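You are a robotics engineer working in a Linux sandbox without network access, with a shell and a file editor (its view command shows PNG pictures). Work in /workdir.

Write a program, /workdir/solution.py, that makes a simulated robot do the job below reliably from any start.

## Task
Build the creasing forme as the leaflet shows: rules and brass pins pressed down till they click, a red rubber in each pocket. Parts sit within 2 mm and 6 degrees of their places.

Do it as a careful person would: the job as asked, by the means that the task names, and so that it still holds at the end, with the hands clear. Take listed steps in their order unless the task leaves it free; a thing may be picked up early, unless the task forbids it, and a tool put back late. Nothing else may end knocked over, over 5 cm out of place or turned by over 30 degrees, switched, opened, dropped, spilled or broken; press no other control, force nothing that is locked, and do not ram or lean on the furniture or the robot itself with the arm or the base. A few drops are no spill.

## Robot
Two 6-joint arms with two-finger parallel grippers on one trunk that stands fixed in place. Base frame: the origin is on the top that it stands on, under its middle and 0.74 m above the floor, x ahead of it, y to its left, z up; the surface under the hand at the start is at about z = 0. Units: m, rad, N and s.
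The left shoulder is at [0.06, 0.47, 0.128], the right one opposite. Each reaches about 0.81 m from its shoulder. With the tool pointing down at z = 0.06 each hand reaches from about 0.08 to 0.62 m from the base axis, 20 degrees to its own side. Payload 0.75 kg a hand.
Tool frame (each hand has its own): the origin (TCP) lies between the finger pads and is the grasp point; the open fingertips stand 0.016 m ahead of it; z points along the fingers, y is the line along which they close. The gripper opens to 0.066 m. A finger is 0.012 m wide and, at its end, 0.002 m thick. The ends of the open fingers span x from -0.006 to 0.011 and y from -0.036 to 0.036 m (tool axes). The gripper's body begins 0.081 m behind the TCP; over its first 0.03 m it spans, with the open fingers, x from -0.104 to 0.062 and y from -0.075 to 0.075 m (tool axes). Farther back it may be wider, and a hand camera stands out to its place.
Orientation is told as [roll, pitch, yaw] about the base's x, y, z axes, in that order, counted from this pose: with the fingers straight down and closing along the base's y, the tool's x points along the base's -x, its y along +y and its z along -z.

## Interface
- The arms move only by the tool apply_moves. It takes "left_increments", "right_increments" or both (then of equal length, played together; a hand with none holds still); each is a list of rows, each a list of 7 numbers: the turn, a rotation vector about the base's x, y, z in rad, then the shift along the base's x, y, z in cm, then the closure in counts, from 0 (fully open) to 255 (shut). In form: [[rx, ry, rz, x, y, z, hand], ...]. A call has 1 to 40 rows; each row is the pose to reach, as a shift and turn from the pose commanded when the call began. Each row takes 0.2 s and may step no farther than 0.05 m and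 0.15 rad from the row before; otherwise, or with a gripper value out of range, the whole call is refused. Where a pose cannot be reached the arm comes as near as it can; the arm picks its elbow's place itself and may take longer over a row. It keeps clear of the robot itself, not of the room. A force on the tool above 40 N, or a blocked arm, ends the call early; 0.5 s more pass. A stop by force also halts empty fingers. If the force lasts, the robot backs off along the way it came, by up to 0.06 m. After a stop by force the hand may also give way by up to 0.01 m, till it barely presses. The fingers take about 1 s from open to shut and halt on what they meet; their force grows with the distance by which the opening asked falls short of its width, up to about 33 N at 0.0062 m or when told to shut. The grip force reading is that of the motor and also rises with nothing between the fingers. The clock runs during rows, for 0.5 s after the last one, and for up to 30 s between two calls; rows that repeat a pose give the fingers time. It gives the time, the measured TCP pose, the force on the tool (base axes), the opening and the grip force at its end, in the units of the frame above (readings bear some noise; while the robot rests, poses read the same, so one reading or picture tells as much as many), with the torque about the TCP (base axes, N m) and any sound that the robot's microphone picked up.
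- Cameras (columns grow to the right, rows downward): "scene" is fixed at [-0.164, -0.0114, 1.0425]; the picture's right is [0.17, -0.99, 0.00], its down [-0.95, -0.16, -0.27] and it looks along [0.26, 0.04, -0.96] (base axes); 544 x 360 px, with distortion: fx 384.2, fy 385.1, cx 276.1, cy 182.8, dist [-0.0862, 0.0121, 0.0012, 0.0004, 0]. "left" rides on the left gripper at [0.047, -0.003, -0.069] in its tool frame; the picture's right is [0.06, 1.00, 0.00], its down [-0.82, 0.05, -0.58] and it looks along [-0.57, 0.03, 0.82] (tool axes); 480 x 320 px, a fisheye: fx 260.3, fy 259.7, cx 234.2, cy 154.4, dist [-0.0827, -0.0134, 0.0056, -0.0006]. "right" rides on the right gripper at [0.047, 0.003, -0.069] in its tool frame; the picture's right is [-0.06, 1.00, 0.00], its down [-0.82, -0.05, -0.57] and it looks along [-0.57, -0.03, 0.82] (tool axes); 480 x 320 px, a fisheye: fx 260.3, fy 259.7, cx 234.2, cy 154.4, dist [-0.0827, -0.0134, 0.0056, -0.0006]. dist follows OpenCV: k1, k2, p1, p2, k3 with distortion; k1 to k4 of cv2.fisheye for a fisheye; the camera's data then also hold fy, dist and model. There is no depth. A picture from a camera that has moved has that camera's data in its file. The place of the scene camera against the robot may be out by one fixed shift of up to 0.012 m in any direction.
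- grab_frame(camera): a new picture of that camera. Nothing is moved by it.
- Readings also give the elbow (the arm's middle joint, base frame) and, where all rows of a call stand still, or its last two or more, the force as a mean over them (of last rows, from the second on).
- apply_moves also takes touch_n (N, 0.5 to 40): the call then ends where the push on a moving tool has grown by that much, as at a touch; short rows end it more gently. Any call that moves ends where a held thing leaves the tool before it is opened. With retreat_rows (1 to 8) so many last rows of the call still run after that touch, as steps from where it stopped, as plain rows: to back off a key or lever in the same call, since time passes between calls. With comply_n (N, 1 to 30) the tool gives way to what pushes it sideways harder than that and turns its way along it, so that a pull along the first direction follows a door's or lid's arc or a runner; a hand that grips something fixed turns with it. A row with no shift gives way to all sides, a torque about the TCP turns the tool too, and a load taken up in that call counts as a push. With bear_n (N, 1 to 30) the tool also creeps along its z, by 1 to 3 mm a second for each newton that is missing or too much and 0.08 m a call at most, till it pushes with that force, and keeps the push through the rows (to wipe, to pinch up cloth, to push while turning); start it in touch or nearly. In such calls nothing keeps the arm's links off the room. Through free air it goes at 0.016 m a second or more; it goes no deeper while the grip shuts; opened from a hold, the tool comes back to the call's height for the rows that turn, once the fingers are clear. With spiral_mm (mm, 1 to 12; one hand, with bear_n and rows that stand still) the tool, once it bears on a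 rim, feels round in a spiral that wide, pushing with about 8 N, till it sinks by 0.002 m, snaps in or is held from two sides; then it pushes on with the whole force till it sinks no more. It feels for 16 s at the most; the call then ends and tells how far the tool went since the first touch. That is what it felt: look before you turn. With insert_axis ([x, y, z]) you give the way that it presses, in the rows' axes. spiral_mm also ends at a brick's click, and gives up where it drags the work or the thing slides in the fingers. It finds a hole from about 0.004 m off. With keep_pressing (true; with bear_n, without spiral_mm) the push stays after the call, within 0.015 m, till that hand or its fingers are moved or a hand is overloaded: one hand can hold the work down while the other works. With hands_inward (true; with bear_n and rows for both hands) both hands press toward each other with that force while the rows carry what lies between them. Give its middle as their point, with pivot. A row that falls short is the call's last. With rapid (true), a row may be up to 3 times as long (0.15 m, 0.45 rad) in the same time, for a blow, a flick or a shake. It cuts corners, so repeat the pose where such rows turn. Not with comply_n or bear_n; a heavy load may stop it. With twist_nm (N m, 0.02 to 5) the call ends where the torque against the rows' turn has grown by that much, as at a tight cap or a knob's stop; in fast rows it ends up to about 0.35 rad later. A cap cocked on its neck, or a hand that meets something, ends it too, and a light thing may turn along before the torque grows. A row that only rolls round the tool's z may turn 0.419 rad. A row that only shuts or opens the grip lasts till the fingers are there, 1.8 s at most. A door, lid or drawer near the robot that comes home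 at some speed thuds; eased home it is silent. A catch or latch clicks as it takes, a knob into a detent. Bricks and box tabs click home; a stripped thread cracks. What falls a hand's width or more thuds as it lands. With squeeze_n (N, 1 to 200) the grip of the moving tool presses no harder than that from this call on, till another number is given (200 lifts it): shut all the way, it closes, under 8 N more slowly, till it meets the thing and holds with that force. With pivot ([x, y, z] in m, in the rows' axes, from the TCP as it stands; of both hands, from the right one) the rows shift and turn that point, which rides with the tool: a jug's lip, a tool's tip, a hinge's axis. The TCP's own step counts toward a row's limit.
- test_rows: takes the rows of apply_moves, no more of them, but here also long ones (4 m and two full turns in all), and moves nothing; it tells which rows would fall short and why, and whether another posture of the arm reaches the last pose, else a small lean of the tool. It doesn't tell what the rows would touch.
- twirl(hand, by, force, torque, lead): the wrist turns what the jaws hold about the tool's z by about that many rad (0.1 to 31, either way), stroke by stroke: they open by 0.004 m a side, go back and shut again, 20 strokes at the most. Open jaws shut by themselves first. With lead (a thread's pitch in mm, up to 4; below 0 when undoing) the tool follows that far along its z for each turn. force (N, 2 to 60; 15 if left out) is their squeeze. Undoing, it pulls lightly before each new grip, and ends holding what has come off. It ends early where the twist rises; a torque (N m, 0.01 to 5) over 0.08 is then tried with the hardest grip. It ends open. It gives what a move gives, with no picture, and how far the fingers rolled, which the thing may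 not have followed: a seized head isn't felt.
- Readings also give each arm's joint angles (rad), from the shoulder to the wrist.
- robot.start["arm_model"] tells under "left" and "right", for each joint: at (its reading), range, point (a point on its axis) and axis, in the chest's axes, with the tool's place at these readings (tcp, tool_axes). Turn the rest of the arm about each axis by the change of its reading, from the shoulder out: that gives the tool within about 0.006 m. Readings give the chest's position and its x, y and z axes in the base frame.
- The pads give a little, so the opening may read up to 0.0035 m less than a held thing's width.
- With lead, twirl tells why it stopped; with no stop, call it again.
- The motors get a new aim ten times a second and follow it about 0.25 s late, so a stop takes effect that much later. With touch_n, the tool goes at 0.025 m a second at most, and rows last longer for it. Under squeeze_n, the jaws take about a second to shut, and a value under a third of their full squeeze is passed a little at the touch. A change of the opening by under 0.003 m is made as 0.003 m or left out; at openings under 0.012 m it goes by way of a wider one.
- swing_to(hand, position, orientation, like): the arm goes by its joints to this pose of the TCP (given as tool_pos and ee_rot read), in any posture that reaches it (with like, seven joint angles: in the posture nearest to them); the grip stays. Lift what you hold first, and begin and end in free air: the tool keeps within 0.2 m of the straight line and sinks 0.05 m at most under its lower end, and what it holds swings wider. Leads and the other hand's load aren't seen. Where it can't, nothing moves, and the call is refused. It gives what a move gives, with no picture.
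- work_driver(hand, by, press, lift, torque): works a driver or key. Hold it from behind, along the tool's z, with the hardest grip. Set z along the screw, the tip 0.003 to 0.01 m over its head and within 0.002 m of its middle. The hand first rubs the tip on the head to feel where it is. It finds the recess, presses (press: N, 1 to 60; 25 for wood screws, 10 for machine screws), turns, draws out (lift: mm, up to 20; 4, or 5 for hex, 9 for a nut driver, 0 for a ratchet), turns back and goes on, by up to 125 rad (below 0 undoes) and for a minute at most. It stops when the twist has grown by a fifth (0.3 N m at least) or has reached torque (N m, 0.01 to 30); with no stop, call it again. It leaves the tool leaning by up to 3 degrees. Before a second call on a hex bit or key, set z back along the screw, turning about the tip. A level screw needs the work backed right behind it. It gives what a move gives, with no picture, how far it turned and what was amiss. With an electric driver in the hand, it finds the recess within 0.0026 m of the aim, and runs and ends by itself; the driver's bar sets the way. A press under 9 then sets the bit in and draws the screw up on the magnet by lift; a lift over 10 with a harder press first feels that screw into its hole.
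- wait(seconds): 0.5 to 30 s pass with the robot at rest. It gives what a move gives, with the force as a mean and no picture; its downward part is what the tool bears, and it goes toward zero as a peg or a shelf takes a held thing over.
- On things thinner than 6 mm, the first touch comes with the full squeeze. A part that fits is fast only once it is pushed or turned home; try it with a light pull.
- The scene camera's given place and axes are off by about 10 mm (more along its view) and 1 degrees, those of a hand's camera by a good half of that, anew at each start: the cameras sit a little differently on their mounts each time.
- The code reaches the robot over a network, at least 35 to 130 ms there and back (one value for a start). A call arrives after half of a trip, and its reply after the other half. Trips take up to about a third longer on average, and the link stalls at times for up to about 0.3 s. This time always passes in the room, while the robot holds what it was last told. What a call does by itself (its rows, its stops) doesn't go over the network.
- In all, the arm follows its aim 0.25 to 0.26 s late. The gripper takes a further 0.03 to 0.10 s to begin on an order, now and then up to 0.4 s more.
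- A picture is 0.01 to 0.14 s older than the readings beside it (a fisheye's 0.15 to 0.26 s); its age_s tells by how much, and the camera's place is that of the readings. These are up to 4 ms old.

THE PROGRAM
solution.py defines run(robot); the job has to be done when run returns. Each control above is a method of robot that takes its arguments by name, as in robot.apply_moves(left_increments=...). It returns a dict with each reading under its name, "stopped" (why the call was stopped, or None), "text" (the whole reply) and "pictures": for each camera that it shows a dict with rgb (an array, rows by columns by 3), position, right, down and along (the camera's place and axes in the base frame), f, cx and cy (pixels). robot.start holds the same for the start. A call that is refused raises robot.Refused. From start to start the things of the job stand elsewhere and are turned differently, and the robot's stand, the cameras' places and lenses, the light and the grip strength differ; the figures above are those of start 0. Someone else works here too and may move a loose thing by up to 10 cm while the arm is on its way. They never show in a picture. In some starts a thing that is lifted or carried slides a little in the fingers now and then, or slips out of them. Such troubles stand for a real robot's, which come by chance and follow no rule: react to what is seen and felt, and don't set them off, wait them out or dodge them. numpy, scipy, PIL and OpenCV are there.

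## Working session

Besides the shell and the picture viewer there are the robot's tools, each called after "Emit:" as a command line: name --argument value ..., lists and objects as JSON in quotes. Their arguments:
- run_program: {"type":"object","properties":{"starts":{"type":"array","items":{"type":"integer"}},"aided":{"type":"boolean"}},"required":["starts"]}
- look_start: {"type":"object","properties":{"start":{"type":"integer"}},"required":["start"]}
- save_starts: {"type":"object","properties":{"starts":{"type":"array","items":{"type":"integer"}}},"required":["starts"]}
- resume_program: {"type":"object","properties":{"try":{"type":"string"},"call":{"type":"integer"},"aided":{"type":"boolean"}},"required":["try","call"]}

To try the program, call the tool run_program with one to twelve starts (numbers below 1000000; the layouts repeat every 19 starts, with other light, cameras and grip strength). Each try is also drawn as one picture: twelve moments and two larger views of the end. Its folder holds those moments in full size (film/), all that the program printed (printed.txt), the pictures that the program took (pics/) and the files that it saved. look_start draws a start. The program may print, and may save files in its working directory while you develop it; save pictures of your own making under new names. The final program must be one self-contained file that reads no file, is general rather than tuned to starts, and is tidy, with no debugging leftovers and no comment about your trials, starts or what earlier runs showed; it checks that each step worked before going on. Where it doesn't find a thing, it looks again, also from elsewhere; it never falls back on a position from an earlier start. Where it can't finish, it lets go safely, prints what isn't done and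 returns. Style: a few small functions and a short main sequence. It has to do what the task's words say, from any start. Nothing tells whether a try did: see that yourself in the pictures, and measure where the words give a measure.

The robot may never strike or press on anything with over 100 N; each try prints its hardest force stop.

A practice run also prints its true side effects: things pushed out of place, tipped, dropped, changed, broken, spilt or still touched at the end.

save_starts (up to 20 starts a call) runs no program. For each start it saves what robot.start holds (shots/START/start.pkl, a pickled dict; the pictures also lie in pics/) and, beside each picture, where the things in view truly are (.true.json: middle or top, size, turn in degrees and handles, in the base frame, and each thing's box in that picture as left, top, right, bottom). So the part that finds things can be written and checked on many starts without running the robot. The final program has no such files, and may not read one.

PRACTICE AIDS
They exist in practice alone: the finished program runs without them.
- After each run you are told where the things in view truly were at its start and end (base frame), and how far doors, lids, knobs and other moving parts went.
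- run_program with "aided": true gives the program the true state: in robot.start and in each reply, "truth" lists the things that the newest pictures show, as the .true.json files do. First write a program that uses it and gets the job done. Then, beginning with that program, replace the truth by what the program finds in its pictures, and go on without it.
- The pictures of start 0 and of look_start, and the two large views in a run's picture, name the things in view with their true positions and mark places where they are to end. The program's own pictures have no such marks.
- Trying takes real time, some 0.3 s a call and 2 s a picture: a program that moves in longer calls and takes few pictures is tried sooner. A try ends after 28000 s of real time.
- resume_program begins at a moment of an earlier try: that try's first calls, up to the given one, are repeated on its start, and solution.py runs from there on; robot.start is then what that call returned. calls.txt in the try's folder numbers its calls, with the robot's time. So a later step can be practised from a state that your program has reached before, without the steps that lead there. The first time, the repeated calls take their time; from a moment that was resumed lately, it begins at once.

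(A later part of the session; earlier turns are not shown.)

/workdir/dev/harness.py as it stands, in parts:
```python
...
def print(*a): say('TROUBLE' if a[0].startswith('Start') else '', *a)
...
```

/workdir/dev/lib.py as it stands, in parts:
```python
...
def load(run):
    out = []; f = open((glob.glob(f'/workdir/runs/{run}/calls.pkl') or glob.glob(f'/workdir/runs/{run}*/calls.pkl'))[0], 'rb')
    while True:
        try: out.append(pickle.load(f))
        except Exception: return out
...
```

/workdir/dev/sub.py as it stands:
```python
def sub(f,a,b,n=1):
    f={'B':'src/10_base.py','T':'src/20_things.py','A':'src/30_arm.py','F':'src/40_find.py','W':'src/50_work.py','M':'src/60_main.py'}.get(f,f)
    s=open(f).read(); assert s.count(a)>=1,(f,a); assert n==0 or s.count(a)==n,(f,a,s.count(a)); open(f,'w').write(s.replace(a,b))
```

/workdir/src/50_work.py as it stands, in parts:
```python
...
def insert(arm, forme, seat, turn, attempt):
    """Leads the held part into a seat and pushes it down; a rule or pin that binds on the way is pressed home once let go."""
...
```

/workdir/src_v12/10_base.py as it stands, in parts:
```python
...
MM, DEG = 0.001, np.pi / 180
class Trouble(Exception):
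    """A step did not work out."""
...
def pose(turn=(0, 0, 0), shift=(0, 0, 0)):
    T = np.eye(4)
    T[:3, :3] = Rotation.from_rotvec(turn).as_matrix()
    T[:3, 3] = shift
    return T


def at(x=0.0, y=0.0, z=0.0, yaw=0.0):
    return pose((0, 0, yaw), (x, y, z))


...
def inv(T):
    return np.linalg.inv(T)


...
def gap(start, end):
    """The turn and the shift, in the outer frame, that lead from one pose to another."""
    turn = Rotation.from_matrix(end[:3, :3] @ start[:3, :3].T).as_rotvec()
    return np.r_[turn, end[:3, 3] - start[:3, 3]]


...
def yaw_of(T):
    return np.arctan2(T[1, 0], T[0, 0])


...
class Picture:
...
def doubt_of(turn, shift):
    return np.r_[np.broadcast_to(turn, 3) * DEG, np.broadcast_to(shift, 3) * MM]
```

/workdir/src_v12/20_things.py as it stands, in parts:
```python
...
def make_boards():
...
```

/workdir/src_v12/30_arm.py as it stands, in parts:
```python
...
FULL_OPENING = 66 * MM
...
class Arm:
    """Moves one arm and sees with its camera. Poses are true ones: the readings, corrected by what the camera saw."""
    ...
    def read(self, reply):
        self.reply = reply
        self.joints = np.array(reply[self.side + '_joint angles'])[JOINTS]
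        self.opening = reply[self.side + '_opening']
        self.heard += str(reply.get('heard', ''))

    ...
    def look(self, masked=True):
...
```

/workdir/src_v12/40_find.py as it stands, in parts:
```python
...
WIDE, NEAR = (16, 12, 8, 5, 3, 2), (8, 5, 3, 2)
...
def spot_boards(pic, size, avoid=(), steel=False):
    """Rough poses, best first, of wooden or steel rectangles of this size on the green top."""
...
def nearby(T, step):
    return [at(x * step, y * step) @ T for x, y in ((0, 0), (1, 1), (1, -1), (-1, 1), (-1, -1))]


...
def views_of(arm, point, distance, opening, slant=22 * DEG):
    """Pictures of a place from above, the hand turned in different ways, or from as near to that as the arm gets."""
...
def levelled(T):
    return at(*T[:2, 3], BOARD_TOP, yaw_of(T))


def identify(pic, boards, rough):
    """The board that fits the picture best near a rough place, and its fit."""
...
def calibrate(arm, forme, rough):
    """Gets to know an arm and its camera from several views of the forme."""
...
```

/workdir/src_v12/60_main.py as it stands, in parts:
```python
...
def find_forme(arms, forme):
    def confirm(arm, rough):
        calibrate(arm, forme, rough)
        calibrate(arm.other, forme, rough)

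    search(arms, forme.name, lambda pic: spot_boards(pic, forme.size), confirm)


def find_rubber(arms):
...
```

```bash
cd /workdir && cat src/40_find.py
```

```text
# ---------------------------------------------------------------- finding things

CELL = 3 * MM
GRID = np.stack(np.meshgrid(np.arange(-0.15, 0.75, CELL), np.arange(-0.6, 0.6, CELL), 0), -1)[:, :, 0]
WIDE, NEAR = (16, 12, 8, 5, 3, 2), (8, 5, 3, 2)


def colours(pic):
    r, g, b = np.moveaxis(cv2.GaussianBlur(pic.rgb, (0, 0), 0.7).astype(np.float32) + 4, -1, 0)
    wood = np.where(r > 250, r > 1.12 * b, (r > 1.06 * g) & (r > 1.25 * b)) & (r < 1.5 * g) & (r > 70) & (b > 0.3 * r)
    green = (g > 1.06 * r) & (g > 1.04 * b)
    red = (r > np.interp(r, (170, 250), (1.7, 1.3)) * np.maximum(g, b)) & (r > 50)
    return [(mask & (pic.free > 0)).astype(np.float32) for mask in (wood, green, red, ~(wood | green | red) & (g > 60))]


def spot_boards(pic, size, avoid=(), steel=False):
    """Rough poses, best first, of wooden or steel rectangles of this size on the green top."""
    pixels = pic.pixels(apply(inv(pic.pose) @ at(z=BOARD_TOP), GRID))
    wood, green, _, grey = (pic.sample(mask, pixels) for mask in colours(pic))
    stuff, least = (grey, 0.5) if steel else (wood, 0.25)
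    half = int(np.hypot(*size) / 2 / CELL) + 8
    u, v = np.meshgrid(*[np.arange(-half, half + 1) * CELL] * 2)
    yaws, scores = np.arange(0, 90 if size[0] == size[1] else 180, 3) * DEG, []
    for a in yaws:
        out = np.maximum(abs(u * np.cos(a) + v * np.sin(a)) - size[0] / 2, abs(v * np.cos(a) - u * np.sin(a)) - size[1] / 2)
        body, rim, ring = (m / m.sum() for m in (out < 0, (out < 0) & (out > -15 * MM), (out > 3 * MM) & (out < 20 * MM)))
        scores.append(cv2.filter2D(stuff, -1, (body + rim) / 2 - ring, borderType=cv2.BORDER_CONSTANT)
                      - cv2.filter2D(green, -1, (body + rim) / 2, borderType=cv2.BORDER_CONSTANT))
    scores, found = np.array(scores), []
    for board in avoid:
        inside = abs(apply(inv(board.place_for(None)), GRID)[..., :2]) < board.size / 2 + 40 * MM
        scores[:, inside.all(-1)] = -1
    while len(found) < 3 and scores.max() > least:
        a, i, j = np.unravel_index(scores.argmax(), scores.shape)
        found.append(at(*GRID[i, j, :2], BOARD_TOP, yaws[a]))
        scores[:, np.linalg.norm(GRID - GRID[i, j], axis=-1) < 0.12] = -1
    return found


def spot_rubbers(pic):
    """Rough poses of red things of a rubber's size that stand on the green top."""
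    _, green, red, _ = colours(pic)
    count, _, stats, centres = cv2.connectedComponentsWithStats(np.uint8(red))
    found = []
    for k in range(1, count):
        point = pic.ground(centres[k], RUBBER.size[2] / 2)
        area = stats[k, cv2.CC_STAT_AREA] * (np.linalg.norm(point - pic.pose[:3, 3]) / pic.focal[0]) ** 2
        ring = circle(at(*point[:2]), 35 * MM)[:, 0]
        if 200 < area / MM ** 2 < 1300 and pic.sample(green, pic.pixels(apply(inv(pic.pose), ring))).mean() > 0.3:
            found.append(at(*point[:2], RUBBER.size[2]))
    return found


def filled(pic, T, seat):
    """How much of a seat's part shows, by its colour, where its top belongs; None if that is out of view."""
    length, width, _ = seat.kind.size
    probes = np.array([[[x, y, 0] for y in (-1 * MM, 0, 1 * MM, -width - 5 * MM, width + 5 * MM)] for x in np.linspace(-0.4, 0.4, 9) * length])
    pixels = pic.pixels(apply(T @ seat.top, probes))
    r, g, b = (pic.sample(channel, pixels) + 4 for channel in np.moveaxis(np.float32(pic.rgb), -1, 0))
    tint = (r - b) / (r + b)
    if seat.kind is RUBBER:
        match = r[:, 1] > 1.6 * g[:, 1]
    elif seat.kind is PIN:
        match = (tint[:, :3].max(1) > tint[:, 3:].min(1) + 0.12) & (r[:, 1] > 0.3 * r[:, 3:].max(1))
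    else:
        match = (tint[:, :3].min(1) < 0.6 * tint[:, 3:].max(1)) & (r[:, :3].min(1) > 0.3 * r[:, 3:].min(1))
    in_view = pic.sample(pic.free, pixels[:, 1]) > 0
    return match[in_view].mean() if in_view.sum() > 2 else None


def agreement(pic, T, board):
    """How well the picture bears out which seats of a board are full."""
    shown = [(filled(pic, T, seat), seat.full) for seat in board.seats]
    return np.mean([0.5] + [share if full else 1 - share for share, full in shown if share is not None])


def most_hits(fits):
    return max(fits, key=lambda fit: fit.hits.sum())


def nearby(T, step):
    return [at(x * step, y * step) @ T for x, y in ((0, 0), (1, 1), (1, -1), (-1, 1), (-1, -1))]


def viewpoint(arm, point, distance, turn=0.0, slant=22 * DEG):
    """A reachable tool pose from which the camera sees the point at this slant to the fingers' direction."""
    back = at(*distance * np.array([np.sin(slant), 0, -np.cos(slant)]) - arm.camera[:3, 3])
    views = {lean: at(*point, arm.heading(point)) @ pose((0, -lean * DEG, 0)) @ at(yaw=turn) @ DOWN @ back for lean in range(-45, 41, 5)}
    for lean in sorted(views, key=lambda lean: abs(lean + 10) + 5 * arm.crowding(views[lean]) / MM):
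        joints = arm.solve(views[lean])
        if joints is not None and joints[2] > STRETCHED:
            return views[lean]
    raise Trouble('no view of a thing is within reach')


def views_of(arm, point, distance, opening, slant=22 * DEG):
    """Pictures of a place from above, the hand turned in different ways, or from as near to that as the arm gets."""
    arm.open_to(opening)
    for turn in (0, 40, -40):
        with suppress(Trouble):
            arm.travel(viewpoint(arm, point, distance, turn * DEG, slant))
        yield arm.look()


def nearest_arm(arms, T):
    return min(arms, key=lambda arm: np.linalg.norm(arm.shoulder - T[:3, 3]))


def look_around(arms):
    """Pictures of the top: the scene camera's, then the hands' from several places."""
    for arm in arms:
        arm.park()
    yield Picture(arms[0].robot.grab_frame(camera='scene')['pictures']['scene'])
    for distance, spots in ((0.32, ((75, 0.28), (100, 0.3), (35, 0.3))), (0.42, ((0, 0.26), (15, 0.45), (55, 0.48)))):
        for arm, (bearing, reach) in product(arms, spots):
            turned = at(*arm.shoulder[:2], 0, -np.sign(arm.shoulder[1]) * bearing * DEG)
            yield next(views_of(arm, apply(turned, [reach, 0, 0]), distance, FULL_OPENING))


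def search(arms, name, spot, confirm):
    """Looks around until a closer look confirms something spotted."""
    for pic in look_around(arms):
        for rough in spot(pic):
            with suppress(Trouble):
                return confirm(nearest_arm(arms, rough), rough)
    raise Trouble(f'the {name} was not found')


def levelled(T):
    return at(*T[:2, 3], BOARD_TOP, yaw_of(T))


def identify(pic, boards, rough):
    """The board that fits the picture best near a rough place, and its fit."""
    size = boards[0].size
    spots = [T for T in spot_boards(pic, size) if np.linalg.norm(gap(T, rough)[3:]) < 0.15]
    turns = np.arange(0, 360, 90 if size[0] == size[1] else 180) * DEG
    guesses = [inv(pic.pose) @ T @ at(yaw=turn) for spot in spots[:1] + [rough] for T in nearby(spot, 9 * MM) for turn in turns]
    fits = [(board, board.fit(pic, guess, doubt_of(5, 30), WIDE)) for board in boards for guess in guesses]
    return max(fits, key=lambda pair: pair[1].hits.sum() * agreement(pic, pair[1].pose, pair[0]))


def survey(arm, boards, rough, least=0.45):
    """Looks at a place from above; gives which of the boards lies there, having found its pose."""
    for pic in views_of(arm, rough[:3, 3], 0.27, FULL_OPENING, 26 * DEG):
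        board, fit = identify(pic, boards, rough)
        if fit.share < least:
            level = levelled(pic.pose @ fit.pose)
            pic.pose = level @ inv(fit.pose)
            board, fit = identify(pic, boards, level)
        say('survey', board.name, fit.hits.sum(), '%.2f %.2f' % (fit.share, agreement(pic, fit.pose, board)), show(gap(at(), arm.tool @ arm.camera @ fit.pose)))
        if fit.share > least and agreement(pic, fit.pose, board) > 0.6:
            board.pose[arm] = arm.tool @ arm.camera @ fit.pose
            return board
    raise Trouble('no board is where one seemed to be')


def survey_loose(arm, thing, rough):
    """Looks from above at the place where a rubber or a fallen rule seemed to be, and finds its pose."""
    for pic in views_of(arm, rough[:3, 3], 0.21, 40 * MM):
        for spot in sorted(thing.spot(pic), key=lambda T: np.linalg.norm(gap(T, rough)[3:])):
            fit = most_hits(thing.fit(pic, inv(pic.pose) @ spot @ T, doubt_of(3, 6), NEAR) for T in thing.variants)
            say(thing.name, fit.hits.sum(), round(fit.share, 2), show(gap(at(), pic.pose @ fit.pose)))
            note(what='loose', pic=pic.pose, fit=fit, board=thing.name, spot=spot)
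            if fit.share > thing.least:
                thing.pose = {arm: pic.pose @ fit.pose}
                return thing
    raise Trouble(f'no {thing.name} is where one seemed to be')


def sight(arm, board, wide=False):
    """Brings the arm's idea of a board's pose up to date from one picture."""
    pic, guess = arm.look(), board.place_for(arm)
    free = pic.free.copy()
    if arm.load:
        pic.hide(cv2.convexHull(np.float32(pic.pixels(apply(inv(arm.camera) @ arm.held, arm.load.corners)))), 2)

    def credible(fit):
        return arm not in board.anchor or np.linalg.norm(gap(pic.pose, board.anchor[arm] @ inv(fit.pose))[3:]) < 13 * MM

    fit = near = board.fit(pic, inv(pic.pose) @ guess, doubt_of(1, 3), NEAR)
    if wide and fit.share < 0.8:
        others = [board.fit(pic, inv(pic.pose) @ T, doubt_of(2, 15), WIDE) for T in nearby(board.anchor.get(arm, guess), 8 * MM)]
        fit = max([near] + others, key=lambda fit: credible(fit) * fit.hits.sum() * (1.15 if fit is near else 1))
    note(what='sight', pic=pic.pose, fit=fit, board=board.name, camera=arm.camera, full=[s.full for s in board.seats], held=arm.held, load=arm.load and arm.load.name)
    say('      sight', board.name, fit.hits.sum(), '%.2f' % fit.share, show(gap(arm.tool, guess @ inv(fit.pose) @ inv(arm.camera))))
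    seen = credible(fit) and (fit.share > 0.45 or fit.hits.sum() > 45 and not wide)
    if not seen and not board.fixed and (wide or fit.seen > 60):
        raise Trouble(f'the {board.name} was not seen')
    board.pose[arm], pic.free, pic.share = pic.pose @ fit.pose if seen else guess, free, fit.share
    return pic


def find_camera(arm):
    """Finds the camera's place on the gripper from how it sees the fingers."""
    pic, model = arm.look(masked=False), finger_model(arm.opening)
    shifts = np.array(list(product(range(-30, 31, 5), range(-20, 21, 5), range(-32, 33, 8)))) * MM
    guesses = [at(*shift) @ inv(arm.camera) for shift in shifts]
    fit = most_hits(fit_pose(pic, pic.light, T, model, doubt_of(0.6, 8), WIDE) for T in guesses)
    say('fingers', fit.hits.sum(), fit.share, show(gap(arm.camera, inv(fit.pose))))
    if fit.share < 0.78:
        raise Trouble('the fingers were not seen')
    arm.camera = inv(fit.pose)


def find_offsets(arm, forme, views):
    """Finds the joints' offsets with which all views, each joint angles and a pose seen, show one level forme."""
    def misses(v):
        errors = [gap(arm.forward(q + v[:6]), at(v[6], v[7], BOARD_TOP, v[8]) @ inv(T) @ inv(arm.camera)) for q, T in views]
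        return np.r_[(errors / doubt_of(0.2, 1)).ravel(), v[:6] / (3 * DEG)]

    start = forme.pose[arm]
    best = least_squares(misses, np.r_[arm.offsets, start[:2, 3], yaw_of(start)], loss='soft_l1').x
    say('offsets', np.degrees(best[:6]), best[6:8] * 1000, np.degrees(best[8]), abs(misses(best)[:-6].reshape(-1, 6)).max(0))
    arm.offsets, forme.pose[arm] = best[:6], at(best[6], best[7], BOARD_TOP, best[8])


def calibrate(arm, forme, rough):
    """Gets to know an arm and its camera from several views of the forme."""
    forme.anchor.pop(arm, None)
    survey(arm, [forme], rough, 0.55)
    views = [(arm.joints, inv(arm.tool @ arm.camera) @ forme.pose[arm])]
    arm.open_to(40 * MM)
    for count, (turn, distance, shift) in enumerate(((0, 0.18, 0.03), (-50, 0.2, 0.06), (50, 0.2, 0.06), (0, 0.2, 0.12))):
        find_offsets(arm, forme, views)
        middle = forme.pose[arm][:3, 3]
        arm.go(viewpoint(arm, middle + shift * unit(arm.shoulder - middle) * [1, 1, 0], distance, turn * DEG, 10 * DEG))
        if not count:
            find_camera(arm)
            find_offsets(arm, forme, views)
        if sight(arm, forme, wide=True).share > 0.6:
            views.append((arm.joints, inv(arm.tool @ arm.camera) @ forme.pose[arm]))
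    if len(views) < 4:
        raise Trouble('the forme was not seen well')
    find_offsets(arm, forme, views)
    forme.anchor[arm] = forme.pose[arm]
```

```bash
cd /workdir && ls runs/051_start1905/ runs/051_start1905/pics | head -40; cat src/20_things.py; grep -h "^survey forme" runs/04[5-9]*/out.txt runs/05*/out.txt | awk '{print $4}' | sort | uniq -c | tr '\n' ' '
```

```text
runs/051_start1905/:
calls.pkl
calls.txt
film
film.png
out.txt
pics
printed.txt
solution.py

runs/051_start1905/pics:
000_left.json
000_left.png
000_right.json
000_right.png
000_scene.json
000_scene.png
004_scene.json
004_scene.png
006_right.json
006_right.png
009_right.json
009_right.png
010_right.json
010_right.png
013_right.json
013_right.png
016_right.json
016_right.png
018_right.json
018_right.png
022_left.json
022_left.png
025_left.json
025_left.png
026_left.json
026_left.png
029_left.json
029_left.png
032_left.json


# ---------------------------------------------------------------- the things, as the leaflet and the racks have them

class Kind:
    """A kind of part. Its own frame has the origin in the middle of its top and x along its length.
    Its tint is the colour that it has more of than the wood has, and the one that it has less of."""

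    def __init__(self, name, size, proud, grip_depth, squeeze, tilt, tint):
        self.name, self.squeeze, self.tilt, self.tint = name, squeeze, np.array(tilt) * DEG, ['rgb'.index(c) for c in tint]
        self.size, self.proud, self.grip_depth = np.array(size) * MM, proud * MM, grip_depth * MM
        self.corners = np.array([[x, y, z] for x in (-0.5, 0.5) for y in (-0.5, 0.5) for z in (0, -1)]) * self.size
        self.face = pose((-np.pi / 2, 0, 0), self.size * [0, 0.5, -0.5])


LONG = Kind('long rule', (84, 3, 23), 11, 9, 200, (12, 6), 'bg')
MEDIUM = Kind('medium rule', (54, 3, 23), 11, 9, 200, (10, 8), 'bg')
SHORT = Kind('short rule', (34, 3, 23), 11, 9, 200, (10, 10), 'bg')
RUBBER = Kind('rubber', (28, 16, 18), 13, 8, 20, (14, 8), 'rg')
PIN = Kind('brass pin', (10, 10, 23), 11, 9, 200, (26, 0), 'gb')
RULES = [LONG, MEDIUM, SHORT]
PIN.corners = np.array([[r * np.cos(a), r * np.sin(a), -z] for a in np.arange(24) * np.pi / 12
                        for r, z in ((4.2, 0), (5, 0.8), (5, 22.2), (4.2, 23))]) * MM
BOARD_TOP, RACK_PROUD = 18 * MM, 14.4 * MM


class Seat:
    """A slot, pocket or hole: its middle on the board's top, with x along its length."""

    def __init__(self, kind, x, y, yaw=0, proud=None, full=False):
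        self.kind, self.pose = kind, at(x * MM, y * MM, 0, yaw * DEG)
        self.full, self.fast, self.high, self.goal = full, False, 0, self
        self.top = self.pose @ at(z=kind.proud if proud is None else proud)
        outward = 1 if self.pose[:3, 3] @ self.pose[:3, 1] > 0 else -1
        self.beside = self.pose @ {RUBBER: at(x=22 * MM), PIN: at(y=14 * MM)}.get(kind, at(y=8 * MM * outward))


class Board:
    """The forme or a rack. Each arm keeps its own idea of where the board's top lies, which stays near its anchor if it has one."""

    def __init__(self, name, size, seats, fixed=False):
        self.name, self.size, self.seats, self.fixed = name, np.array(size) * MM, seats, fixed
        self.pose, self.anchor, self.mishap, self.retrieved = {}, {}, None, []

    def seats_for(self, kind):
        return [seat for seat in self.seats if seat.kind is kind]

    def place_for(self, arm):
        return self.pose.get(arm, next(iter(self.pose.values())))

    def model(self):
        parts = [rectangle(at(), *self.size, sign=-1, step=4 * MM)]
        for seat in self.seats:
            length, width, _ = seat.kind.size
            play = 0.9 * MM if seat.kind is RUBBER else 0.4 * MM
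            if seat.full and seat.kind in RULES:
                parts.append(rectangle(seat.top, length, width - 0.4 * MM))
            elif not seat.full:
                parts.append(circle(seat.pose, width / 2) if seat.kind is PIN else rectangle(seat.pose, length + play, width + play))
        return np.vstack(parts)

    def fit(self, pic, guess, doubt, reaches):
        return fit_pose(pic, pic.warmth, guess, self.model(), doubt, reaches)


class LooseRubber(Board):
    """A rubber that stands on the top: a board with one seat, known by its outline."""
    least, variants = 0.55, [at(yaw=yaw * DEG) for yaw in range(0, 180, 20)]

    def __init__(self):
        super().__init__('rubber', (28, 16), [Seat(RUBBER, 0, 0, proud=0, full=True)])

    def spot(self, pic):
        return spot_rubbers(pic)

    def fit(self, pic, guess, doubt, reaches):
        return fit_outline(pic, pic.redness, guess, RUBBER.corners, doubt * [0.2, 0.2, 4, 1, 1, 0.3], reaches)


class LyingRule(Board):
    """A rule that has fallen near a place: a board as large as its face, known by its outline."""
    least, variants = 0.65, [at(z=3 * MM), at(z=-14 * MM)]

    def __init__(self, kind, place):
        super().__init__(f'fallen {kind.name}', kind.size[::2] / MM, [])
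        self.kind, self.place = kind, place

    def spot(self, pic):
        return [T for T in spot_boards(pic, self.size, steel=True) if np.linalg.norm(gap(T, self.place)[3:]) < 0.09]

    def fit(self, pic, guess, doubt, reaches):
        middle = pic.pixels(apply(guess, np.linspace([-0.3, 0, 0], [0.3, 0, 0], 9) * self.size[0]))
        change = np.array([channel - np.median(pic.sample(channel, middle)) for channel in pic.log_colour()])
        steely = -np.tanh(7 * change.std(0) + 1.6 * np.maximum(-change.mean(0) - 0.6, 0)) / 3
        return fit_outline(pic, steely, guess, apply(inv(self.kind.face), self.kind.corners), doubt * [0.7, 1, 2, 1, 1, 1.5], reaches)


def make_boards():
    forme = Board('forme', (270, 216),
                  [Seat(LONG, x, 0, 90) for x in (60, 0, -40, -100)]
                  + [Seat(MEDIUM, x, y) for x, y in ((-70, 85), (-70, 47), (30, -85), (30, -47))]
                  + [Seat(SHORT, x, y) for x in (-20, 80) for y in (47, -47)]
                  + [Seat(RUBBER, x, 0, 90) for x in (-70, -20, 30, 80)]
                  + [Seat(PIN, x, y) for x, y in ((119, 18), (100, -88), (-85, -88))], fixed=True)
    rows = (-54, -18, 18, 54)
    long_rack = Board('rack of long rules', (149, 149), [Seat(LONG, x, 22, 90, RACK_PROUD, True) for x in rows]
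                      + [Seat(PIN, x, -54, 0, RACK_PROUD, True) for x in (-45, 0, 45)])
    short_rack = Board('rack of short rules', (149, 149),
                       [Seat(kind, x, y, 0, RACK_PROUD, True) for kind, x in ((MEDIUM, -32), (SHORT, 42)) for y in rows])
    return forme, [long_rack, short_rack]


# Outer, end and inner edge of a finger (tool frame, y from its pad), each with the way off the finger.
FINGER = np.array([[[6.3, 2.2, 15], [11.45, 14.45, -12], [0, 1000, 0]],
                   [[5, -0.2, 16], [-4, -0.1, 16.35], [0, -1000, 0]],
                   [[-5.6, 0.3, 12], [-22.9, 5.15, -35], [0, -1000, 0]]]) * MM
FINGERTIP = 16 * MM
HAND = np.array([[x, y, -81] for x in (-104, 62) for y in (-75, 75)]) * MM


def finger_model(opening):
    return np.vstack([edge((a + [0, opening / 2, 0]) * mirror, (b + [0, opening / 2, 0]) * mirror, off * mirror, 1 * MM, 0)
                      for mirror in np.array([[1, 1, 1], [1, -1, 1]]) for a, b, off in FINGER])


def finger_outline(opening, side):
    corners = np.array([[16, 90, -26], [16, 25, -25], [6.3, 0, 17], [-5, 0, 17], [-40, 9, -70], [-40, 90, -70]]) * MM
    corners = (corners + [0, opening / 2, 0]) * [1, side, 1]
    return np.vstack([np.linspace(a, b, 8) for a, b in zip(corners, np.roll(corners, -1, 0))])
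      1 0.79       1 0.95       2 0.96       7 0.97      14 0.98      32 0.99      51 1.00 
```

```bash
cd /workdir && python3 -c "
import cv2,numpy as np
p='runs/051_start1905/pics/'
a=cv2.imread(p+'004_scene.png'); b=cv2.imread(p+'006_right.png'); c=cv2.imread(p+'022_left.png')
H=360
o=np.zeros((H+320,1024,3),np.uint8); o[:360,:544]=a; o[:320,544:]=b; o[360:,:480]=c; o[360:,544:]=cv2.imread(p+'010_right.png')
cv2.imwrite('/tmp/v.png',o)"; cat src/10_base.py | sed -n 1,200p
```

```text
"""Builds the creasing forme: long, medium and short rules, then rubbers, then brass pins."""
from collections import namedtuple
from contextlib import suppress
from itertools import product

import cv2
import numpy as np
from scipy import ndimage
from scipy.optimize import least_squares
from scipy.spatial.transform import Rotation

MM, DEG = 0.001, np.pi / 180


class Trouble(Exception):
    """A step did not work out."""


# ---------------------------------------------------------------- poses (4 x 4 matrices)

def pose(turn=(0, 0, 0), shift=(0, 0, 0)):
    T = np.eye(4)
    T[:3, :3] = Rotation.from_rotvec(turn).as_matrix()
    T[:3, 3] = shift
    return T


def at(x=0.0, y=0.0, z=0.0, yaw=0.0):
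    return pose((0, 0, yaw), (x, y, z))


def from_axes(axes, origin):
    u, _, v = np.linalg.svd(np.array(axes, float).T)
    T = at(*origin)
    T[:3, :3] = u @ v
    return T


def inv(T):
    return np.linalg.inv(T)


def apply(T, points):
    return np.asarray(points) @ T[:3, :3].T + T[:3, 3]


def gap(start, end):
    """The turn and the shift, in the outer frame, that lead from one pose to another."""
    turn = Rotation.from_matrix(end[:3, :3] @ start[:3, :3].T).as_rotvec()
    return np.r_[turn, end[:3, 3] - start[:3, 3]]


def moved(T, step):
    out = pose(step[:3]) @ T
    out[:3, 3] = T[:3, 3] + step[3:]
    return out


def yaw_of(T):
    return np.arctan2(T[1, 0], T[0, 0])


def unit(v):
    return v / (np.linalg.norm(v, axis=-1, keepdims=True) + 1e-12)


DOWN = pose((0, np.pi, 0))


# ---------------------------------------------------------------- pictures

class Picture:
    def __init__(self, data):
        self.rgb = data['rgb']
        self.pose = from_axes([data['right'], data['down'], data['along']], data['position'])
        self.focal = np.array([data['f'], data.get('fy', data['f'])])
        self.centre = np.array([data['cx'], data['cy']])
        self.dist = np.array(data.get('dist', np.zeros(5)), float)
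        self.fisheye = data.get('model') == 'fisheye'
        linear = cv2.GaussianBlur((self.rgb.astype(np.float32) / 255) ** 2.2, (0, 0), 0.6)
        self.light = linear[..., 0]
        self.warmth, self.redness = linear @ np.float32([1, 0, -1]), linear @ np.float32([1, -1.6, 0])
        self.free, self.share = np.ones(self.rgb.shape[:2], np.uint8), 0

    def pixels(self, points):
        """Where points, given in the camera's frame, appear."""
        k = self.dist
        if self.fisheye:
            r = np.hypot(points[..., 0], points[..., 1]) + 1e-12
            t = np.minimum(np.arctan2(r, points[..., 2]), 1.5)
            flat = points[..., :2] * (t * np.polyval([*k[3::-1], 1], t * t) / r)[..., None]
        else:
            x, y = np.moveaxis(points[..., :2] / np.maximum(points[..., 2:], 1e-3), -1, 0)
            r2 = np.minimum(x * x + y * y, 2)
            gain = np.polyval([k[4], k[1], k[0], 1], r2)
            flat = np.stack([x * gain + 2 * k[2] * x * y + k[3] * (r2 + 2 * x * x),
                             y * gain + 2 * k[3] * x * y + k[2] * (r2 + 2 * y * y)], -1)
        return flat * self.focal + self.centre

    def ground(self, pixel, height):
        """The point at this height that a pixel shows."""
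        ray = np.r_[(pixel - self.centre) / self.focal, 1]
        for _ in range(30):
            ray[:2] += (pixel - self.pixels(ray)) / self.focal
        ray = self.pose[:3, :3] @ ray
        return self.pose[:3, 3] + ray * (height - self.pose[2, 3]) / min(ray[2], -1e-3)

    def log_colour(self):
        return np.moveaxis(np.log(cv2.GaussianBlur(np.float32(self.rgb), (0, 0), 0.6) + 10), -1, 0)

    def sample(self, image, pixels, outside=0.0):
        return ndimage.map_coordinates(image, [pixels[..., 1], pixels[..., 0]], order=1, cval=outside)

    def hide(self, pixels, margin=4):
        outline = [np.int32(np.clip(pixels, -2000, 2000))]
        cv2.fillPoly(self.free, outline, 0)
        cv2.polylines(self.free, outline, True, 0, 2 * margin)


# ---------------------------------------------------------------- fitting edge models
# An edge model is an array of samples: a point, the edge's direction, and the way to its brighter side.

def edge(a, b, brighter, step=3 * MM, trim=1 * MM):
    a, b = np.array(a, float), np.array(b, float)
    length = np.linalg.norm(b - a)
    count = max(1, int((length - 2 * trim) / step))
    along = trim + (np.arange(count) + 0.5) / count * (length - 2 * trim)
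    return np.array([[a + unit(b - a) * s, unit(b - a), brighter] for s in along])


def rectangle(T, length, width, sign=1, step=3 * MM):
    """The rim of a dark patch in the plane z = 0 of T, or with sign -1 of a bright one."""
    corners = apply(T, np.array([[1, -1, 0], [1, 1, 0], [-1, 1, 0], [-1, -1, 0]]) * [length / 2, width / 2, 0])
    return np.vstack([edge(a, b, sign * np.cross(unit(b - a), T[:3, 2]), step)
                      for a, b in zip(corners, np.roll(corners, -1, 0))])


def circle(T, radius, sign=1):
    angles = np.arange(20) * np.pi / 10
    out = np.c_[np.cos(angles), np.sin(angles), 0 * angles] @ T[:3, :3].T
    return np.stack([T[:3, 3] + radius * out, np.cross(T[:3, 2], out), sign * out], 1)


def outline(corners, T):
    """The outline of a bright convex body with these corners, at the pose T in the camera's frame."""
    seen = apply(T, corners)
    hull = corners[cv2.convexHull(np.float32(seen[:, :2] / seen[:, 2:]), returnPoints=False)[:, 0]]
    eye, parts = inv(T)[:3, 3], []
    for a, b in zip(hull, np.roll(hull, -1, 0)):
        across = unit(np.cross(b - a, a - eye))
        parts.append(edge(a, b, across * np.sign(across @ (corners.mean(0) - a)), 1 * MM, 0.1 * np.linalg.norm(b - a)))
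    return np.vstack(parts)


def find_edges(pic, image, T, model, reach, contrast=0.012):
    """Searches across each sample for a step up in the image; gives its place, normal, and what was in view and found."""
    points = apply(T, model[:, 0])
    here = pic.pixels(points)
    along, bright = (pic.pixels(points + 1e-4 * model[:, k] @ T[:3, :3].T) - here for k in (1, 2))
    along = unit(along)
    normal = np.c_[-along[:, 1], along[:, 0]]
    normal *= np.sign((normal * bright).sum(1))[:, None]
    offsets = np.arange(-reach - 1, reach + 1.1, 0.5)
    line = here[:, None] + normal[:, None] * offsets[:, None]
    profile = sum(pic.sample(image, line + k * along[:, None], np.nan) for k in (-1, 0, 1)) / 3
    slope, offsets = np.nan_to_num(profile[:, 2:] - profile[:, :-2]), offsets[1:-1]
    peak = (slope[:, 1:-1] >= slope[:, :-2]) & (slope[:, 1:-1] >= slope[:, 2:])
    best = 1 + np.argmax(peak * slope[:, 1:-1] * np.exp(-0.5 * (offsets[1:-1] / reach) ** 2), 1)
    a, b, c = (slope[np.arange(len(best)), best + k] for k in (-1, 0, 1))
    found = here + normal * (offsets[best] + np.clip(0.25 * (a - c) / (a - 2 * b + c - 1e-9), -0.25, 0.25))[:, None]
    in_view = pic.sample(pic.free, here) > 0
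    return found, normal, in_view, in_view & (b >= a) & (b >= c) & (b > contrast) & (pic.sample(pic.free, found) > 0)


Fit = namedtuple('Fit', 'pose hits seen share')


def fit_pose(pic, image, guess, model, doubt, reaches=(8, 5, 3, 2), centre=None):
    """Pose of a model in the camera's frame. The guess is in doubt by these turns and shifts in the frame centre."""
    T, total = guess, np.zeros(6)
    centre = at(z=0.1) if centre is None else centre
    prior = np.diag(1 / np.array(doubt) ** 2)
    for reach in reaches:
        found, normal, in_view, good = find_edges(pic, image, T, model, reach)
        for _ in range(4):
            points = apply(T, model[:, 0])
            here = pic.pixels(points)
            miss = ((here - found) * normal).sum(1)
            slope = np.stack([((pic.pixels(points + 1e-6 * e) - here) * normal).sum(1) / 1e-6 for e in centre[:3, :3].T], 1)
            J = np.c_[np.cross(apply(inv(centre), points), slope), slope]
            weight = good / (1 + (miss / (0.35 * reach)) ** 2) ** 2 / reach
            step = -np.linalg.solve(J.T @ (J * weight[:, None]) + prior, J.T @ (weight * miss) + prior @ total)
            T, total = centre @ pose(step[:3], step[3:]) @ inv(centre) @ T, total + step
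    hits = good & (abs(miss) < 1)
    return Fit(T, hits, in_view.sum(), hits.sum() / max(in_view.sum(), 30))


def fit_outline(pic, image, guess, corners, doubt, reaches):
    """Pose of a bright convex body, whose outline is drawn anew once it is roughly found."""
    for reach in (reaches, reaches[-2:]):
```

View /tmp/v.png

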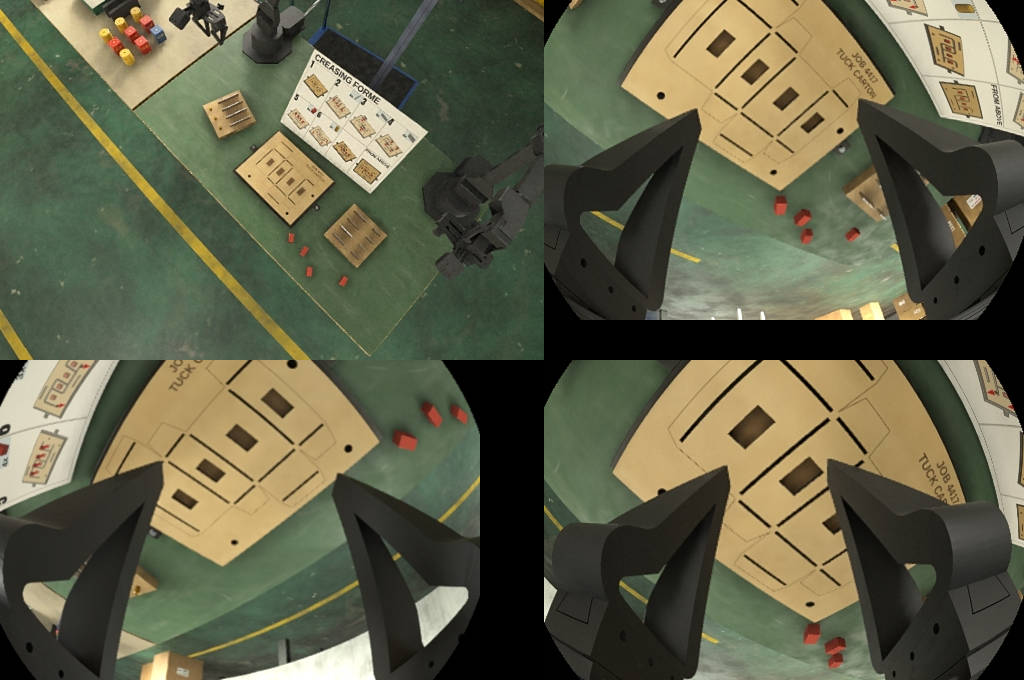

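```bash
cd /workdir && ls dev; sed -n 1,80p dev/harness.py | cut -c1-170; head -12 runs/051_start1905/calls.txt | cut -c1-160
```

```text
X0.pkl
an2.py
an3.py
an4.py
an5.py
ba1.py
ba2.py
ba3.py
body.py
calls.py
cam.py
coarse.pkl
coarse.py
devi.py
drop.py
drop2.py
e10.py
e11.py
e12.py
e13.py
e14.py
e15.py
e16.py
e17.py
e18.py
e3.py
e4.py
e5.py
e6.py
e7.py
e8.py
e9.py
ent.py
f_T.pkl
final.sh
fing.py
fing2.py
fing3.py
fitv.py
fore.py
fr1.py
fr2.py
fr3.py
fs.py
fs2.py
glare.py
harness.py
ho.py
holdp.py
holds.py
holdt.py
holdv.py
hv.py
kin.py
lean.py
lib.py
lo.py
ly.py
main1.py
mk.sh
names.py
o.sh
pab.py
pd.pkl
pd.py
pe.py
pinab.py
pine.py
pine2.py
pinm.py
pins.py
pinv.py
prof.py
pst.py
pstat.py
pway.py
qstat.py
rb.py
rb2.py
rub404.pkl
seq.py
sheet.py
slip.py
st.py
state.py
stg.py
strip.py
sub.py
sum.sh
surv.py
surv2.py
surv3.py
sw.py
sw2.py
t1.py
t2.py
t3.py
t4.py
t5.py
t6.py
t7.py
t8.py
track.py
xlib.py
xlib2.py
zoom.py


import pickle as _pk, time as _tm
_print = print
_OUT = open('out.txt', 'w')
def say(*a):
    with np.printoptions(precision=2, suppress=True, linewidth=220): _print(*a, file=_OUT, flush=True)
def show(v): return np.r_[np.degrees(v[:3]), np.array(v[3:]) * 1000]
class Spy:
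    def __init__(s, robot):
        s._r = robot; s.start = robot.start; s.Refused = robot.Refused; s.f = open('calls.pkl', 'wb'); s.n = 0
        _pk.dump(('start', {}, robot.start), s.f)
    def __getattr__(s, name):
        def call(**kw):
            r = getattr(s._r, name)(**kw); s.n += 1; _pk.dump((name, kw, r), s.f); s.f.flush(); return r
        return call
def note(**kw):
    kw = {k: (dict(v._asdict()) if hasattr(v, '_asdict') else v) for k, v in kw.items()}
    _pk.dump(('note', kw, None), SPY[0].f); SPY[0].f.flush()
SPY = []
def spy(robot):
    SPY.append(Spy(robot)); return SPY[0]

def checkpoint(arms, boards, **more):
    st = dict(n=SPY[0].n + BASE[0], arms=[{k: v for k, v in a.__dict__.items() if k not in ('robot', 'reply', 'other', 'load')} | dict(load=a.load and a.load.name) for a 
              boards=[dict(pose={a.side: T for a, T in b.pose.items()}, anchor={a.side: T for a, T in b.anchor.items()}, full=[s.full for s in b.seats], fast=[s.fast for 
    note(what='checkpoint', state=st); say('checkpoint', st['n'])
BASE = [0]
def restore(robot):
    import base64
    st = _pk.loads(base64.b64decode(STATE)); BASE[0] = st['n']
    arms = []
    for d in st['arms']:
        a = Arm.__new__(Arm); a.failed_at = []; a.turned = d['want']; a.__dict__.update(d); a.robot = robot; a.reply = {}; arms.append(a)
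        a.load = {k.name: k for k in RULES + [PIN, RUBBER]}.get(d['load'])
    arms[0].other, arms[1].other = arms[1], arms[0]
    forme, racks = make_boards()
    for b, d in zip([forme] + racks, st['boards']):
        b.pose = {a: d['pose'][a.side] for a in arms if a.side in d['pose']}
        b.anchor = {a: d.get('anchor', d['pose'])[a.side] for a in arms if b.fixed}
        for s, f, g in zip(b.seats, d['full'], d.get('fast', d['full'])): s.full = f; s.fast = g and b.fixed
    return arms, forme, racks, st['more']
def truth_near(arm, p=None):
    T = [t for t in arm.reply.get('truth', []) if 'holder' not in t['name']]
    if not T: return ''
    p = arm.tool[:3, 3] - [0, 0, .02] if p is None else p
    t = min(T, key=lambda t: np.linalg.norm(t['centre'] - p))
    if np.linalg.norm(t['centre'] - p) > .03: return '-'
    return '%s %s y%d t%d %s dz%.1f' % (t['name'][:6], t['centre'], t['yaw'], t['tilt'], t['foot_top_z'], 1000 * (arm.tool[2, 3] - t['centre'][2]))
def brief(arm):
    t = ' | '.join(l for l in arm.reply['text'].split('\n') if not l.startswith(('left_', 'right_', 'chest', 'left joints', 'right joints', 'truth', 'clock', 'stops so fa
    if t: say('    *', arm.reply['clock'], t)
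def truth_all(arm, kind):
    return [(t['centre'], t['yaw'], t['tilt'], t['foot_top_z']) for t in arm.reply.get('truth', []) if kind.name.split()[0] in t['name'] and 'holder' not in t['name']]
def final_truth(arms):
    T = arms[0].robot.grab_frame(camera='scene').get('truth', [])
    return ' '.join('%s:%d/%d' % (t['name'][:2], t['foot_top_z'][1] * 1000, t['tilt']) for t in T if 'holder' not in t['name'])
def truth_lost(arm, kind):
    arm.robot.wait(seconds=0.5)
    T = arm.robot.grab_frame(camera=arm.side).get('truth', [])
    return arm.tool[:3, 3], [(t['centre'], t['yaw'], t['tilt'], t['foot_top_z']) for t in T if kind.name.split()[0] in t['name'] and 'holder' not in t['name']]

def print(*a): say('TROUBLE' if a[0].startswith('Start') else '', *a)
def _init(self, m): Exception.__init__(self, m); say('  failed', m)
Trouble.__init__ = _init
_run = run
def run(robot):
    robot = spy(robot)
    if 'STATE' not in globals(): return _run(robot)
    arms, forme, racks = restore(robot)[:3]
    for kind in RULES + [RUBBER, PIN]:
        if not all(s.fast for s in forme.seats_for(kind)) and not fit_all(arms, forme, racks, kind): break
    clear_away(arms)
    say('END', [s.kind.name for s in forme.seats if not s.fast], final_truth(arms))
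1 3.0 s apply_moves
2 6.0 s apply_moves
3 6.1 s grab_frame
4 10.0 s apply_moves
5 10.1 s grab_frame
6 13.7 s apply_moves
7 13.8 s grab_frame
8 31.9 s grab_frame
9 35.2 s apply_moves
10 35.3 s grab_frame
11 39.7 s apply_moves
12 39.8 s grab_frame
```

```bash
cd /workdir && cat > dev/idf.py <<'E'
"""Replays the first surveys of the forme of saved runs: python3 dev/idf.py RUN_startS [-v]"""
import sys, pickle, glob, time, numpy as np
src=''.join(open(f).read() for f in sorted(glob.glob('src/*.py')))
exec(src)
def say(*a): pass
def note(**k): pass
def brief(a): pass
def show(v): return np.r_[np.degrees(v[:3]), np.array(v[3:]) * 1000]
np.set_printoptions(precision=1,suppress=True,linewidth=200)
def calls(d,n):
    f=open(f'runs/{d}/calls.pkl','rb'); out=[]
    try:
        while len(out)<n: out.append(pickle.load(f))
    except EOFError: pass
    return out
class R:
    Refused=Exception
    def __init__(s,start): s.start=start
    def grab_frame(s,camera): return s.next
def first_views(d):
    C=calls(d,70); rob=R(C[0][2]); arms={s:Arm(rob,s) for s in('left','right')}; out=[]; seen=set(); scene=None
    for name,kw,r in C[1:]:
        if name=='apply_moves':
            for a in arms.values(): a.read(r)
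        if name=='grab_frame':
            c=kw['camera']
            if c=='scene': scene=scene or Picture(r['pictures'][c])
            elif c not in seen:
                seen.add(c); rob.next=r; out.append((c,arms[c].look()))
    return scene,out
if __name__=='__main__':
    scene,views=first_views(sys.argv[1]); forme,_=make_boards()
    rough=spot_boards(scene,forme.size)[0]; print('rough',show(gap(at(),rough)))
    for c,pic in views:
        size=forme.size
        spots=[T for T in spot_boards(pic,size) if np.linalg.norm(gap(T,rough)[3:])<0.15]
        print(c,[show(gap(at(),s)) for s in spots])
        for spot in spots[:1]+[rough]:
            for T in nearby(spot,9*MM):
                row=[]
                for turn in (0,np.pi):
                    fit=forme.fit(pic,inv(pic.pose)@T@at(yaw=turn),doubt_of(5,30),WIDE)
                    row.append('%d %.2f %s'%(fit.hits.sum(),fit.share,show(gap(at(),pic.pose@fit.pose))))
                print('   ',' | '.join(row))
E
python3 dev/idf.py 051_start1905; grep -h "^offsets" -c runs/051_start1901/out.txt; python3 - <<'E'
import glob,re,numpy as np
rows=[]
for f in sorted(glob.glob('/workdir/runs/0[3-5]*/out.txt')):
    L=open(f).read().splitlines()[:60]
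    last=None; S=[]
    for l in L:
        if l.startswith('survey forme') or (l.startswith('checkpoint') and last):
            if last: S.append(last); last=None
        if l.startswith('offsets'):
            v=[float(x) for x in re.findall(r'-?\d+\.?\d*(?:e-?\d+)?',l)]
            if len(v)==15: last=v
    if len(S)>=2: rows.append((f[14:28],np.array(S[:2])))
A=np.array([r[1] for r in rows]); print(len(A))
np.set_printoptions(precision=1,suppress=True,linewidth=200)
off=abs(A[:,:,:6]).max(2).ravel(); print('offsets max sorted',np.sort(off)[-8:])
res=A[:,:,9:].max(2).ravel(); print('resid',np.sort(res)[-12:])
d=np.linalg.norm(A[:,0,6:8]-A[:,1,6:8],axis=1); print('shift',np.sort(d)[-8:])
y=abs((A[:,0,8]-A[:,1,8]+180)%360-180); print('yaw',np.sort(y)[-8:])
E
```

```text
rough [  0.   0.  90. 450. -12.  18.]
right [array([  0.,   0.,  96., 444., -75.,  18.])]
    193 0.28 [  1.8   2.8  95.6 444.5 -74.7  20.1] | 206 0.30 [ -0.3   6.1 -84.  445.  -79.3  17.7]
    291 0.40 [ -6.2   1.6  91.5 449.4 -53.6  -0.5] | 253 0.35 [ -2.6  -5.7 -87.8 448.4 -55.6   3.4]
    315 0.46 [-11.4   3.   89.5 450.8 -76.4  -2.5] | 546 0.79 [ -2.9 -11.4 -90.  450.8 -79.7  -1.9]
    226 0.32 [ -3.3   2.3  93.3 447.  -62.1   8.6] | 255 0.35 [ -2.6  -5.7 -87.8 448.4 -55.6   3.4]
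    166 0.24 [  1.   -1.   96.9 446.8 -76.7  11.6] | 546 0.79 [ -2.9 -11.4 -90.  450.8 -79.7  -1.9]
    215 0.28 [ -5.7  -9.6  89.2 450.5  -2.9   5. ] | 175 0.23 [ 12.4  -5.4 -89.2 449.7  -5.2   0.9]
    146 0.19 [  5.9  -3.7  88.4 457.3  -3.5  18.9] | 185 0.25 [  7.7  -7.3 -91.4 451.7   5.7  -0.3]
    200 0.26 [ -7.2  -5.5  88.3 452.2 -16.    3.9] | 230 0.30 [  3.6  -7.6 -90.  450.9 -19.7  -3.6]
    144 0.20 [  8.6   1.5  96.5 438.2  -4.3  23.8] | 450 0.58 [ -3.  -11.3 -89.9 451.9  19.1 -17.7]
    230 0.31 [ -3.    3.2  93.  444.9 -16.    6.2] | 381 0.50 [ -3.  -11.4 -90.  451.4 -20.4 -11.4]
left [array([  0.,   0.,  93., 435.,  -3.,  18.])]
    712 0.97 [ -0.5  -1.2  92.2 435.4  -4.3  15.8] | 427 0.59 [  1.3  -0.5 -87.8 435.5  -4.4  15.6]
    712 0.97 [ -0.5  -1.2  92.2 435.4  -4.3  15.8] | 427 0.59 [  1.3  -0.5 -87.8 435.5  -4.4  15.6]
    712 0.97 [ -0.5  -1.2  92.2 435.4  -4.3  15.8] | 427 0.59 [  1.3  -0.5 -87.8 435.5  -4.4  15.6]
    712 0.97 [ -0.5  -1.2  92.2 435.4  -4.3  15.8] | 329 0.45 [  1.2  -0.6 -87.8 435.1   5.6  15.6]
    712 0.97 [ -0.5  -1.2  92.2 435.4  -4.3  15.8] | 427 0.59 [  1.3  -0.5 -87.8 435.5  -4.4  15.6]
    712 0.97 [ -0.5  -1.2  92.2 435.4  -4.3  15.8] | 427 0.59 [  1.3  -0.5 -87.8 435.5  -4.4  15.6]
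    321 0.44 [ -0.1  -1.   92.1 460.5  -3.2  16.4] | 193 0.27 [  1.2  -0.2 -87.9 460.3  -3.3  16.3]
    122 0.17 [ 10.8  -1.4  90.2 462.4 -26.5  19.3] | 101 0.14 [ -5.5   9.6 -89.8 461.6 -19.3  15.2]
    712 0.97 [ -0.5  -1.2  92.2 435.4  -4.3  15.8] | 427 0.59 [  1.3  -0.5 -87.8 435.5  -4.4  15.6]
    283 0.40 [ -0.6  -1.1  92.2 436.4 -27.7  15.5] | 286 0.40 [  1.1  -0.6 -87.9 436.  -17.7  15.5]
12
137
offsets max sorted [10.7 10.8 10.8 10.8 10.8 10.8 10.8 10.9]
resid [3.9 3.9 4.1 4.1 4.4 4.6 5.  5.5 5.7 6.  6.  6.1]
shift [42.8 43.  43.9 44.  44.3 44.4 44.6 45.3]
yaw [  4.1   4.2   4.3   4.5   4.7   4.8   5.  176.1]
```

```bash
cd /workdir && PYTHONPATH=dev python3 - <<'E'
from sub import sub
sub('F', '''    """Looks at a place from above; gives which of the boards lies there, having found its pose."""
    for pic in views_of(arm, rough[:3, 3], 0.27, FULL_OPENING, 26 * DEG):
        board, fit = identify(pic, boards, rough)
        if fit.share < least:
            level = levelled(pic.pose @ fit.pose)
            pic.pose = level @ inv(fit.pose)
            board, fit = identify(pic, boards, level)
''', '''    """Looks at a place from above; gives which of the boards lies there, having found its pose.
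    A first fit only shows how the camera is truly tilted: it may have the wrong board, or the right one turned round."""
    for pic in views_of(arm, rough[:3, 3], 0.27, FULL_OPENING, 26 * DEG):
        first = identify(pic, boards, rough)[1].pose
        level = levelled(pic.pose @ first)
        pic.pose = level @ inv(first)
        board, fit = identify(pic, boards, level)
''')
sub('M', '''        calibrate(arm.other, forme, rough)
''', '''        calibrate(arm.other, forme, rough)
        if (abs(gap(*forme.anchor.values())) > doubt_of(15, 80)).any():
            forme.anchor.clear()
            raise Trouble('the two hands see the forme differently')
''')
E
sed -n 200,230p src/10_base.py
cat > dev/idf2.py <<'E'
import sys; sys.path.insert(0,'dev')
exec(open('dev/idf.py').read().split("if __name__")[0])
for d in sys.argv[1:]:
    scene,views=first_views(d); forme,_=make_boards(); rough=spot_boards(scene,forme.size)[0]; row=[]
    for c,pic in views:
        t=time.process_time(); P=pic.pose
        f1=identify(pic,[forme],rough)[1]
        level=levelled(pic.pose@f1.pose); pic.pose=level@inv(f1.pose)
        f2=identify(pic,[forme],level)[1]
        row.append('%.2f %4.0f -> %.2f %4.0f (%.0fs)'%(f1.share,np.degrees(yaw_of(P@f1.pose)),f2.share,np.degrees(yaw_of(P@f2.pose)),time.process_time()-t))
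    print(d,' | '.join(row),flush=True)
E
(python3 dev/idf2.py $(ls runs | grep ^051) > /tmp/a.txt & python3 dev/idf2.py $(ls runs | grep ^048) > /tmp/b.txt; wait); cat /tmp/a.txt /tmp/b.txt
```

```text
    for reach in (reaches, reaches[-2:]):
        fit = fit_pose(pic, image, guess, outline(corners, guess), doubt, reach, guess)
        guess = fit.pose
    return fit


def doubt_of(turn, shift):
    return np.r_[np.broadcast_to(turn, 3) * DEG, np.broadcast_to(shift, 3) * MM]
051_start1901 1.00  -90 -> 1.00  -90 (3s) | 0.98  -88 -> 0.98  -88 (3s)
051_start1903 1.00   95 -> 1.00   95 (4s) | 0.99   93 -> 0.99   93 (4s)
051_start1905 0.79  -91 -> 0.99   89 (3s) | 0.97   92 -> 0.97   92 (4s)
051_start1906 0.99  -92 -> 0.99  -92 (3s) | 1.00  -91 -> 1.00  -91 (4s)
051_start1908 1.00  -89 -> 1.00  -89 (3s) | 1.00  -91 -> 1.00  -91 (3s)
051_start1910 0.99  -93 -> 0.99  -93 (4s) | 1.00  -88 -> 1.00  -88 (3s)
051_start1912 0.99   90 -> 0.99   90 (4s) | 0.98   90 -> 0.98   90 (3s)
051_start1913 1.00   90 -> 1.00   90 (3s) | 0.99   90 -> 0.99   90 (3s)
051_start1914 0.99   87 -> 0.99   87 (4s) | 1.00   89 -> 1.00   89 (4s)
051_start1915 1.00  -90 -> 1.00  -90 (3s) | 1.00  -88 -> 1.00  -88 (3s)
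051_start1916 1.00  -91 -> 1.00  -91 (3s) | 1.00  -91 -> 1.00  -91 (3s)
051_start1917 0.98  -92 -> 0.98  -92 (3s) | 0.98  -92 -> 0.98  -92 (3s)
048_start1140 1.00  -91 -> 1.00  -91 (3s) | 1.00  -87 -> 0.99  -87 (3s)
048_start1141 1.00  -89 -> 1.00  -89 (4s) | 1.00  -88 -> 1.00  -88 (3s)
048_start1143 0.98   95 -> 0.98   95 (3s) | 1.00   92 -> 1.00   92 (3s)
048_start1145 1.00   88 -> 1.00   88 (4s) | 1.00   92 -> 1.00   92 (4s)
048_start1146 1.00  -90 -> 1.00  -90 (3s) | 0.99  -91 -> 0.99  -91 (3s)
048_start1149 0.99  -89 -> 0.99  -89 (3s) | 0.99  -92 -> 0.99  -92 (3s)
048_start1152 1.00   89 -> 1.00   89 (4s) | 0.99   90 -> 0.99   90 (3s)
048_start1156 0.98  -91 -> 0.98  -91 (4s) | 1.00  -92 -> 1.00  -92 (3s)
048_start1157 1.00  -92 -> 1.00  -92 (4s) | 0.99  -92 -> 0.99  -92 (4s)
048_start1164 0.95   92 -> 0.95   92 (3s) | 0.99   88 -> 0.99   88 (3s)
048_start1165 1.00  -91 -> 1.00  -91 (3s) | 1.00  -91 -> 1.00  -91 (4s)
048_start1184 1.00  -91 -> 1.00  -91 (3s) | 1.00  -91 -> 1.00  -91 (3s)
```

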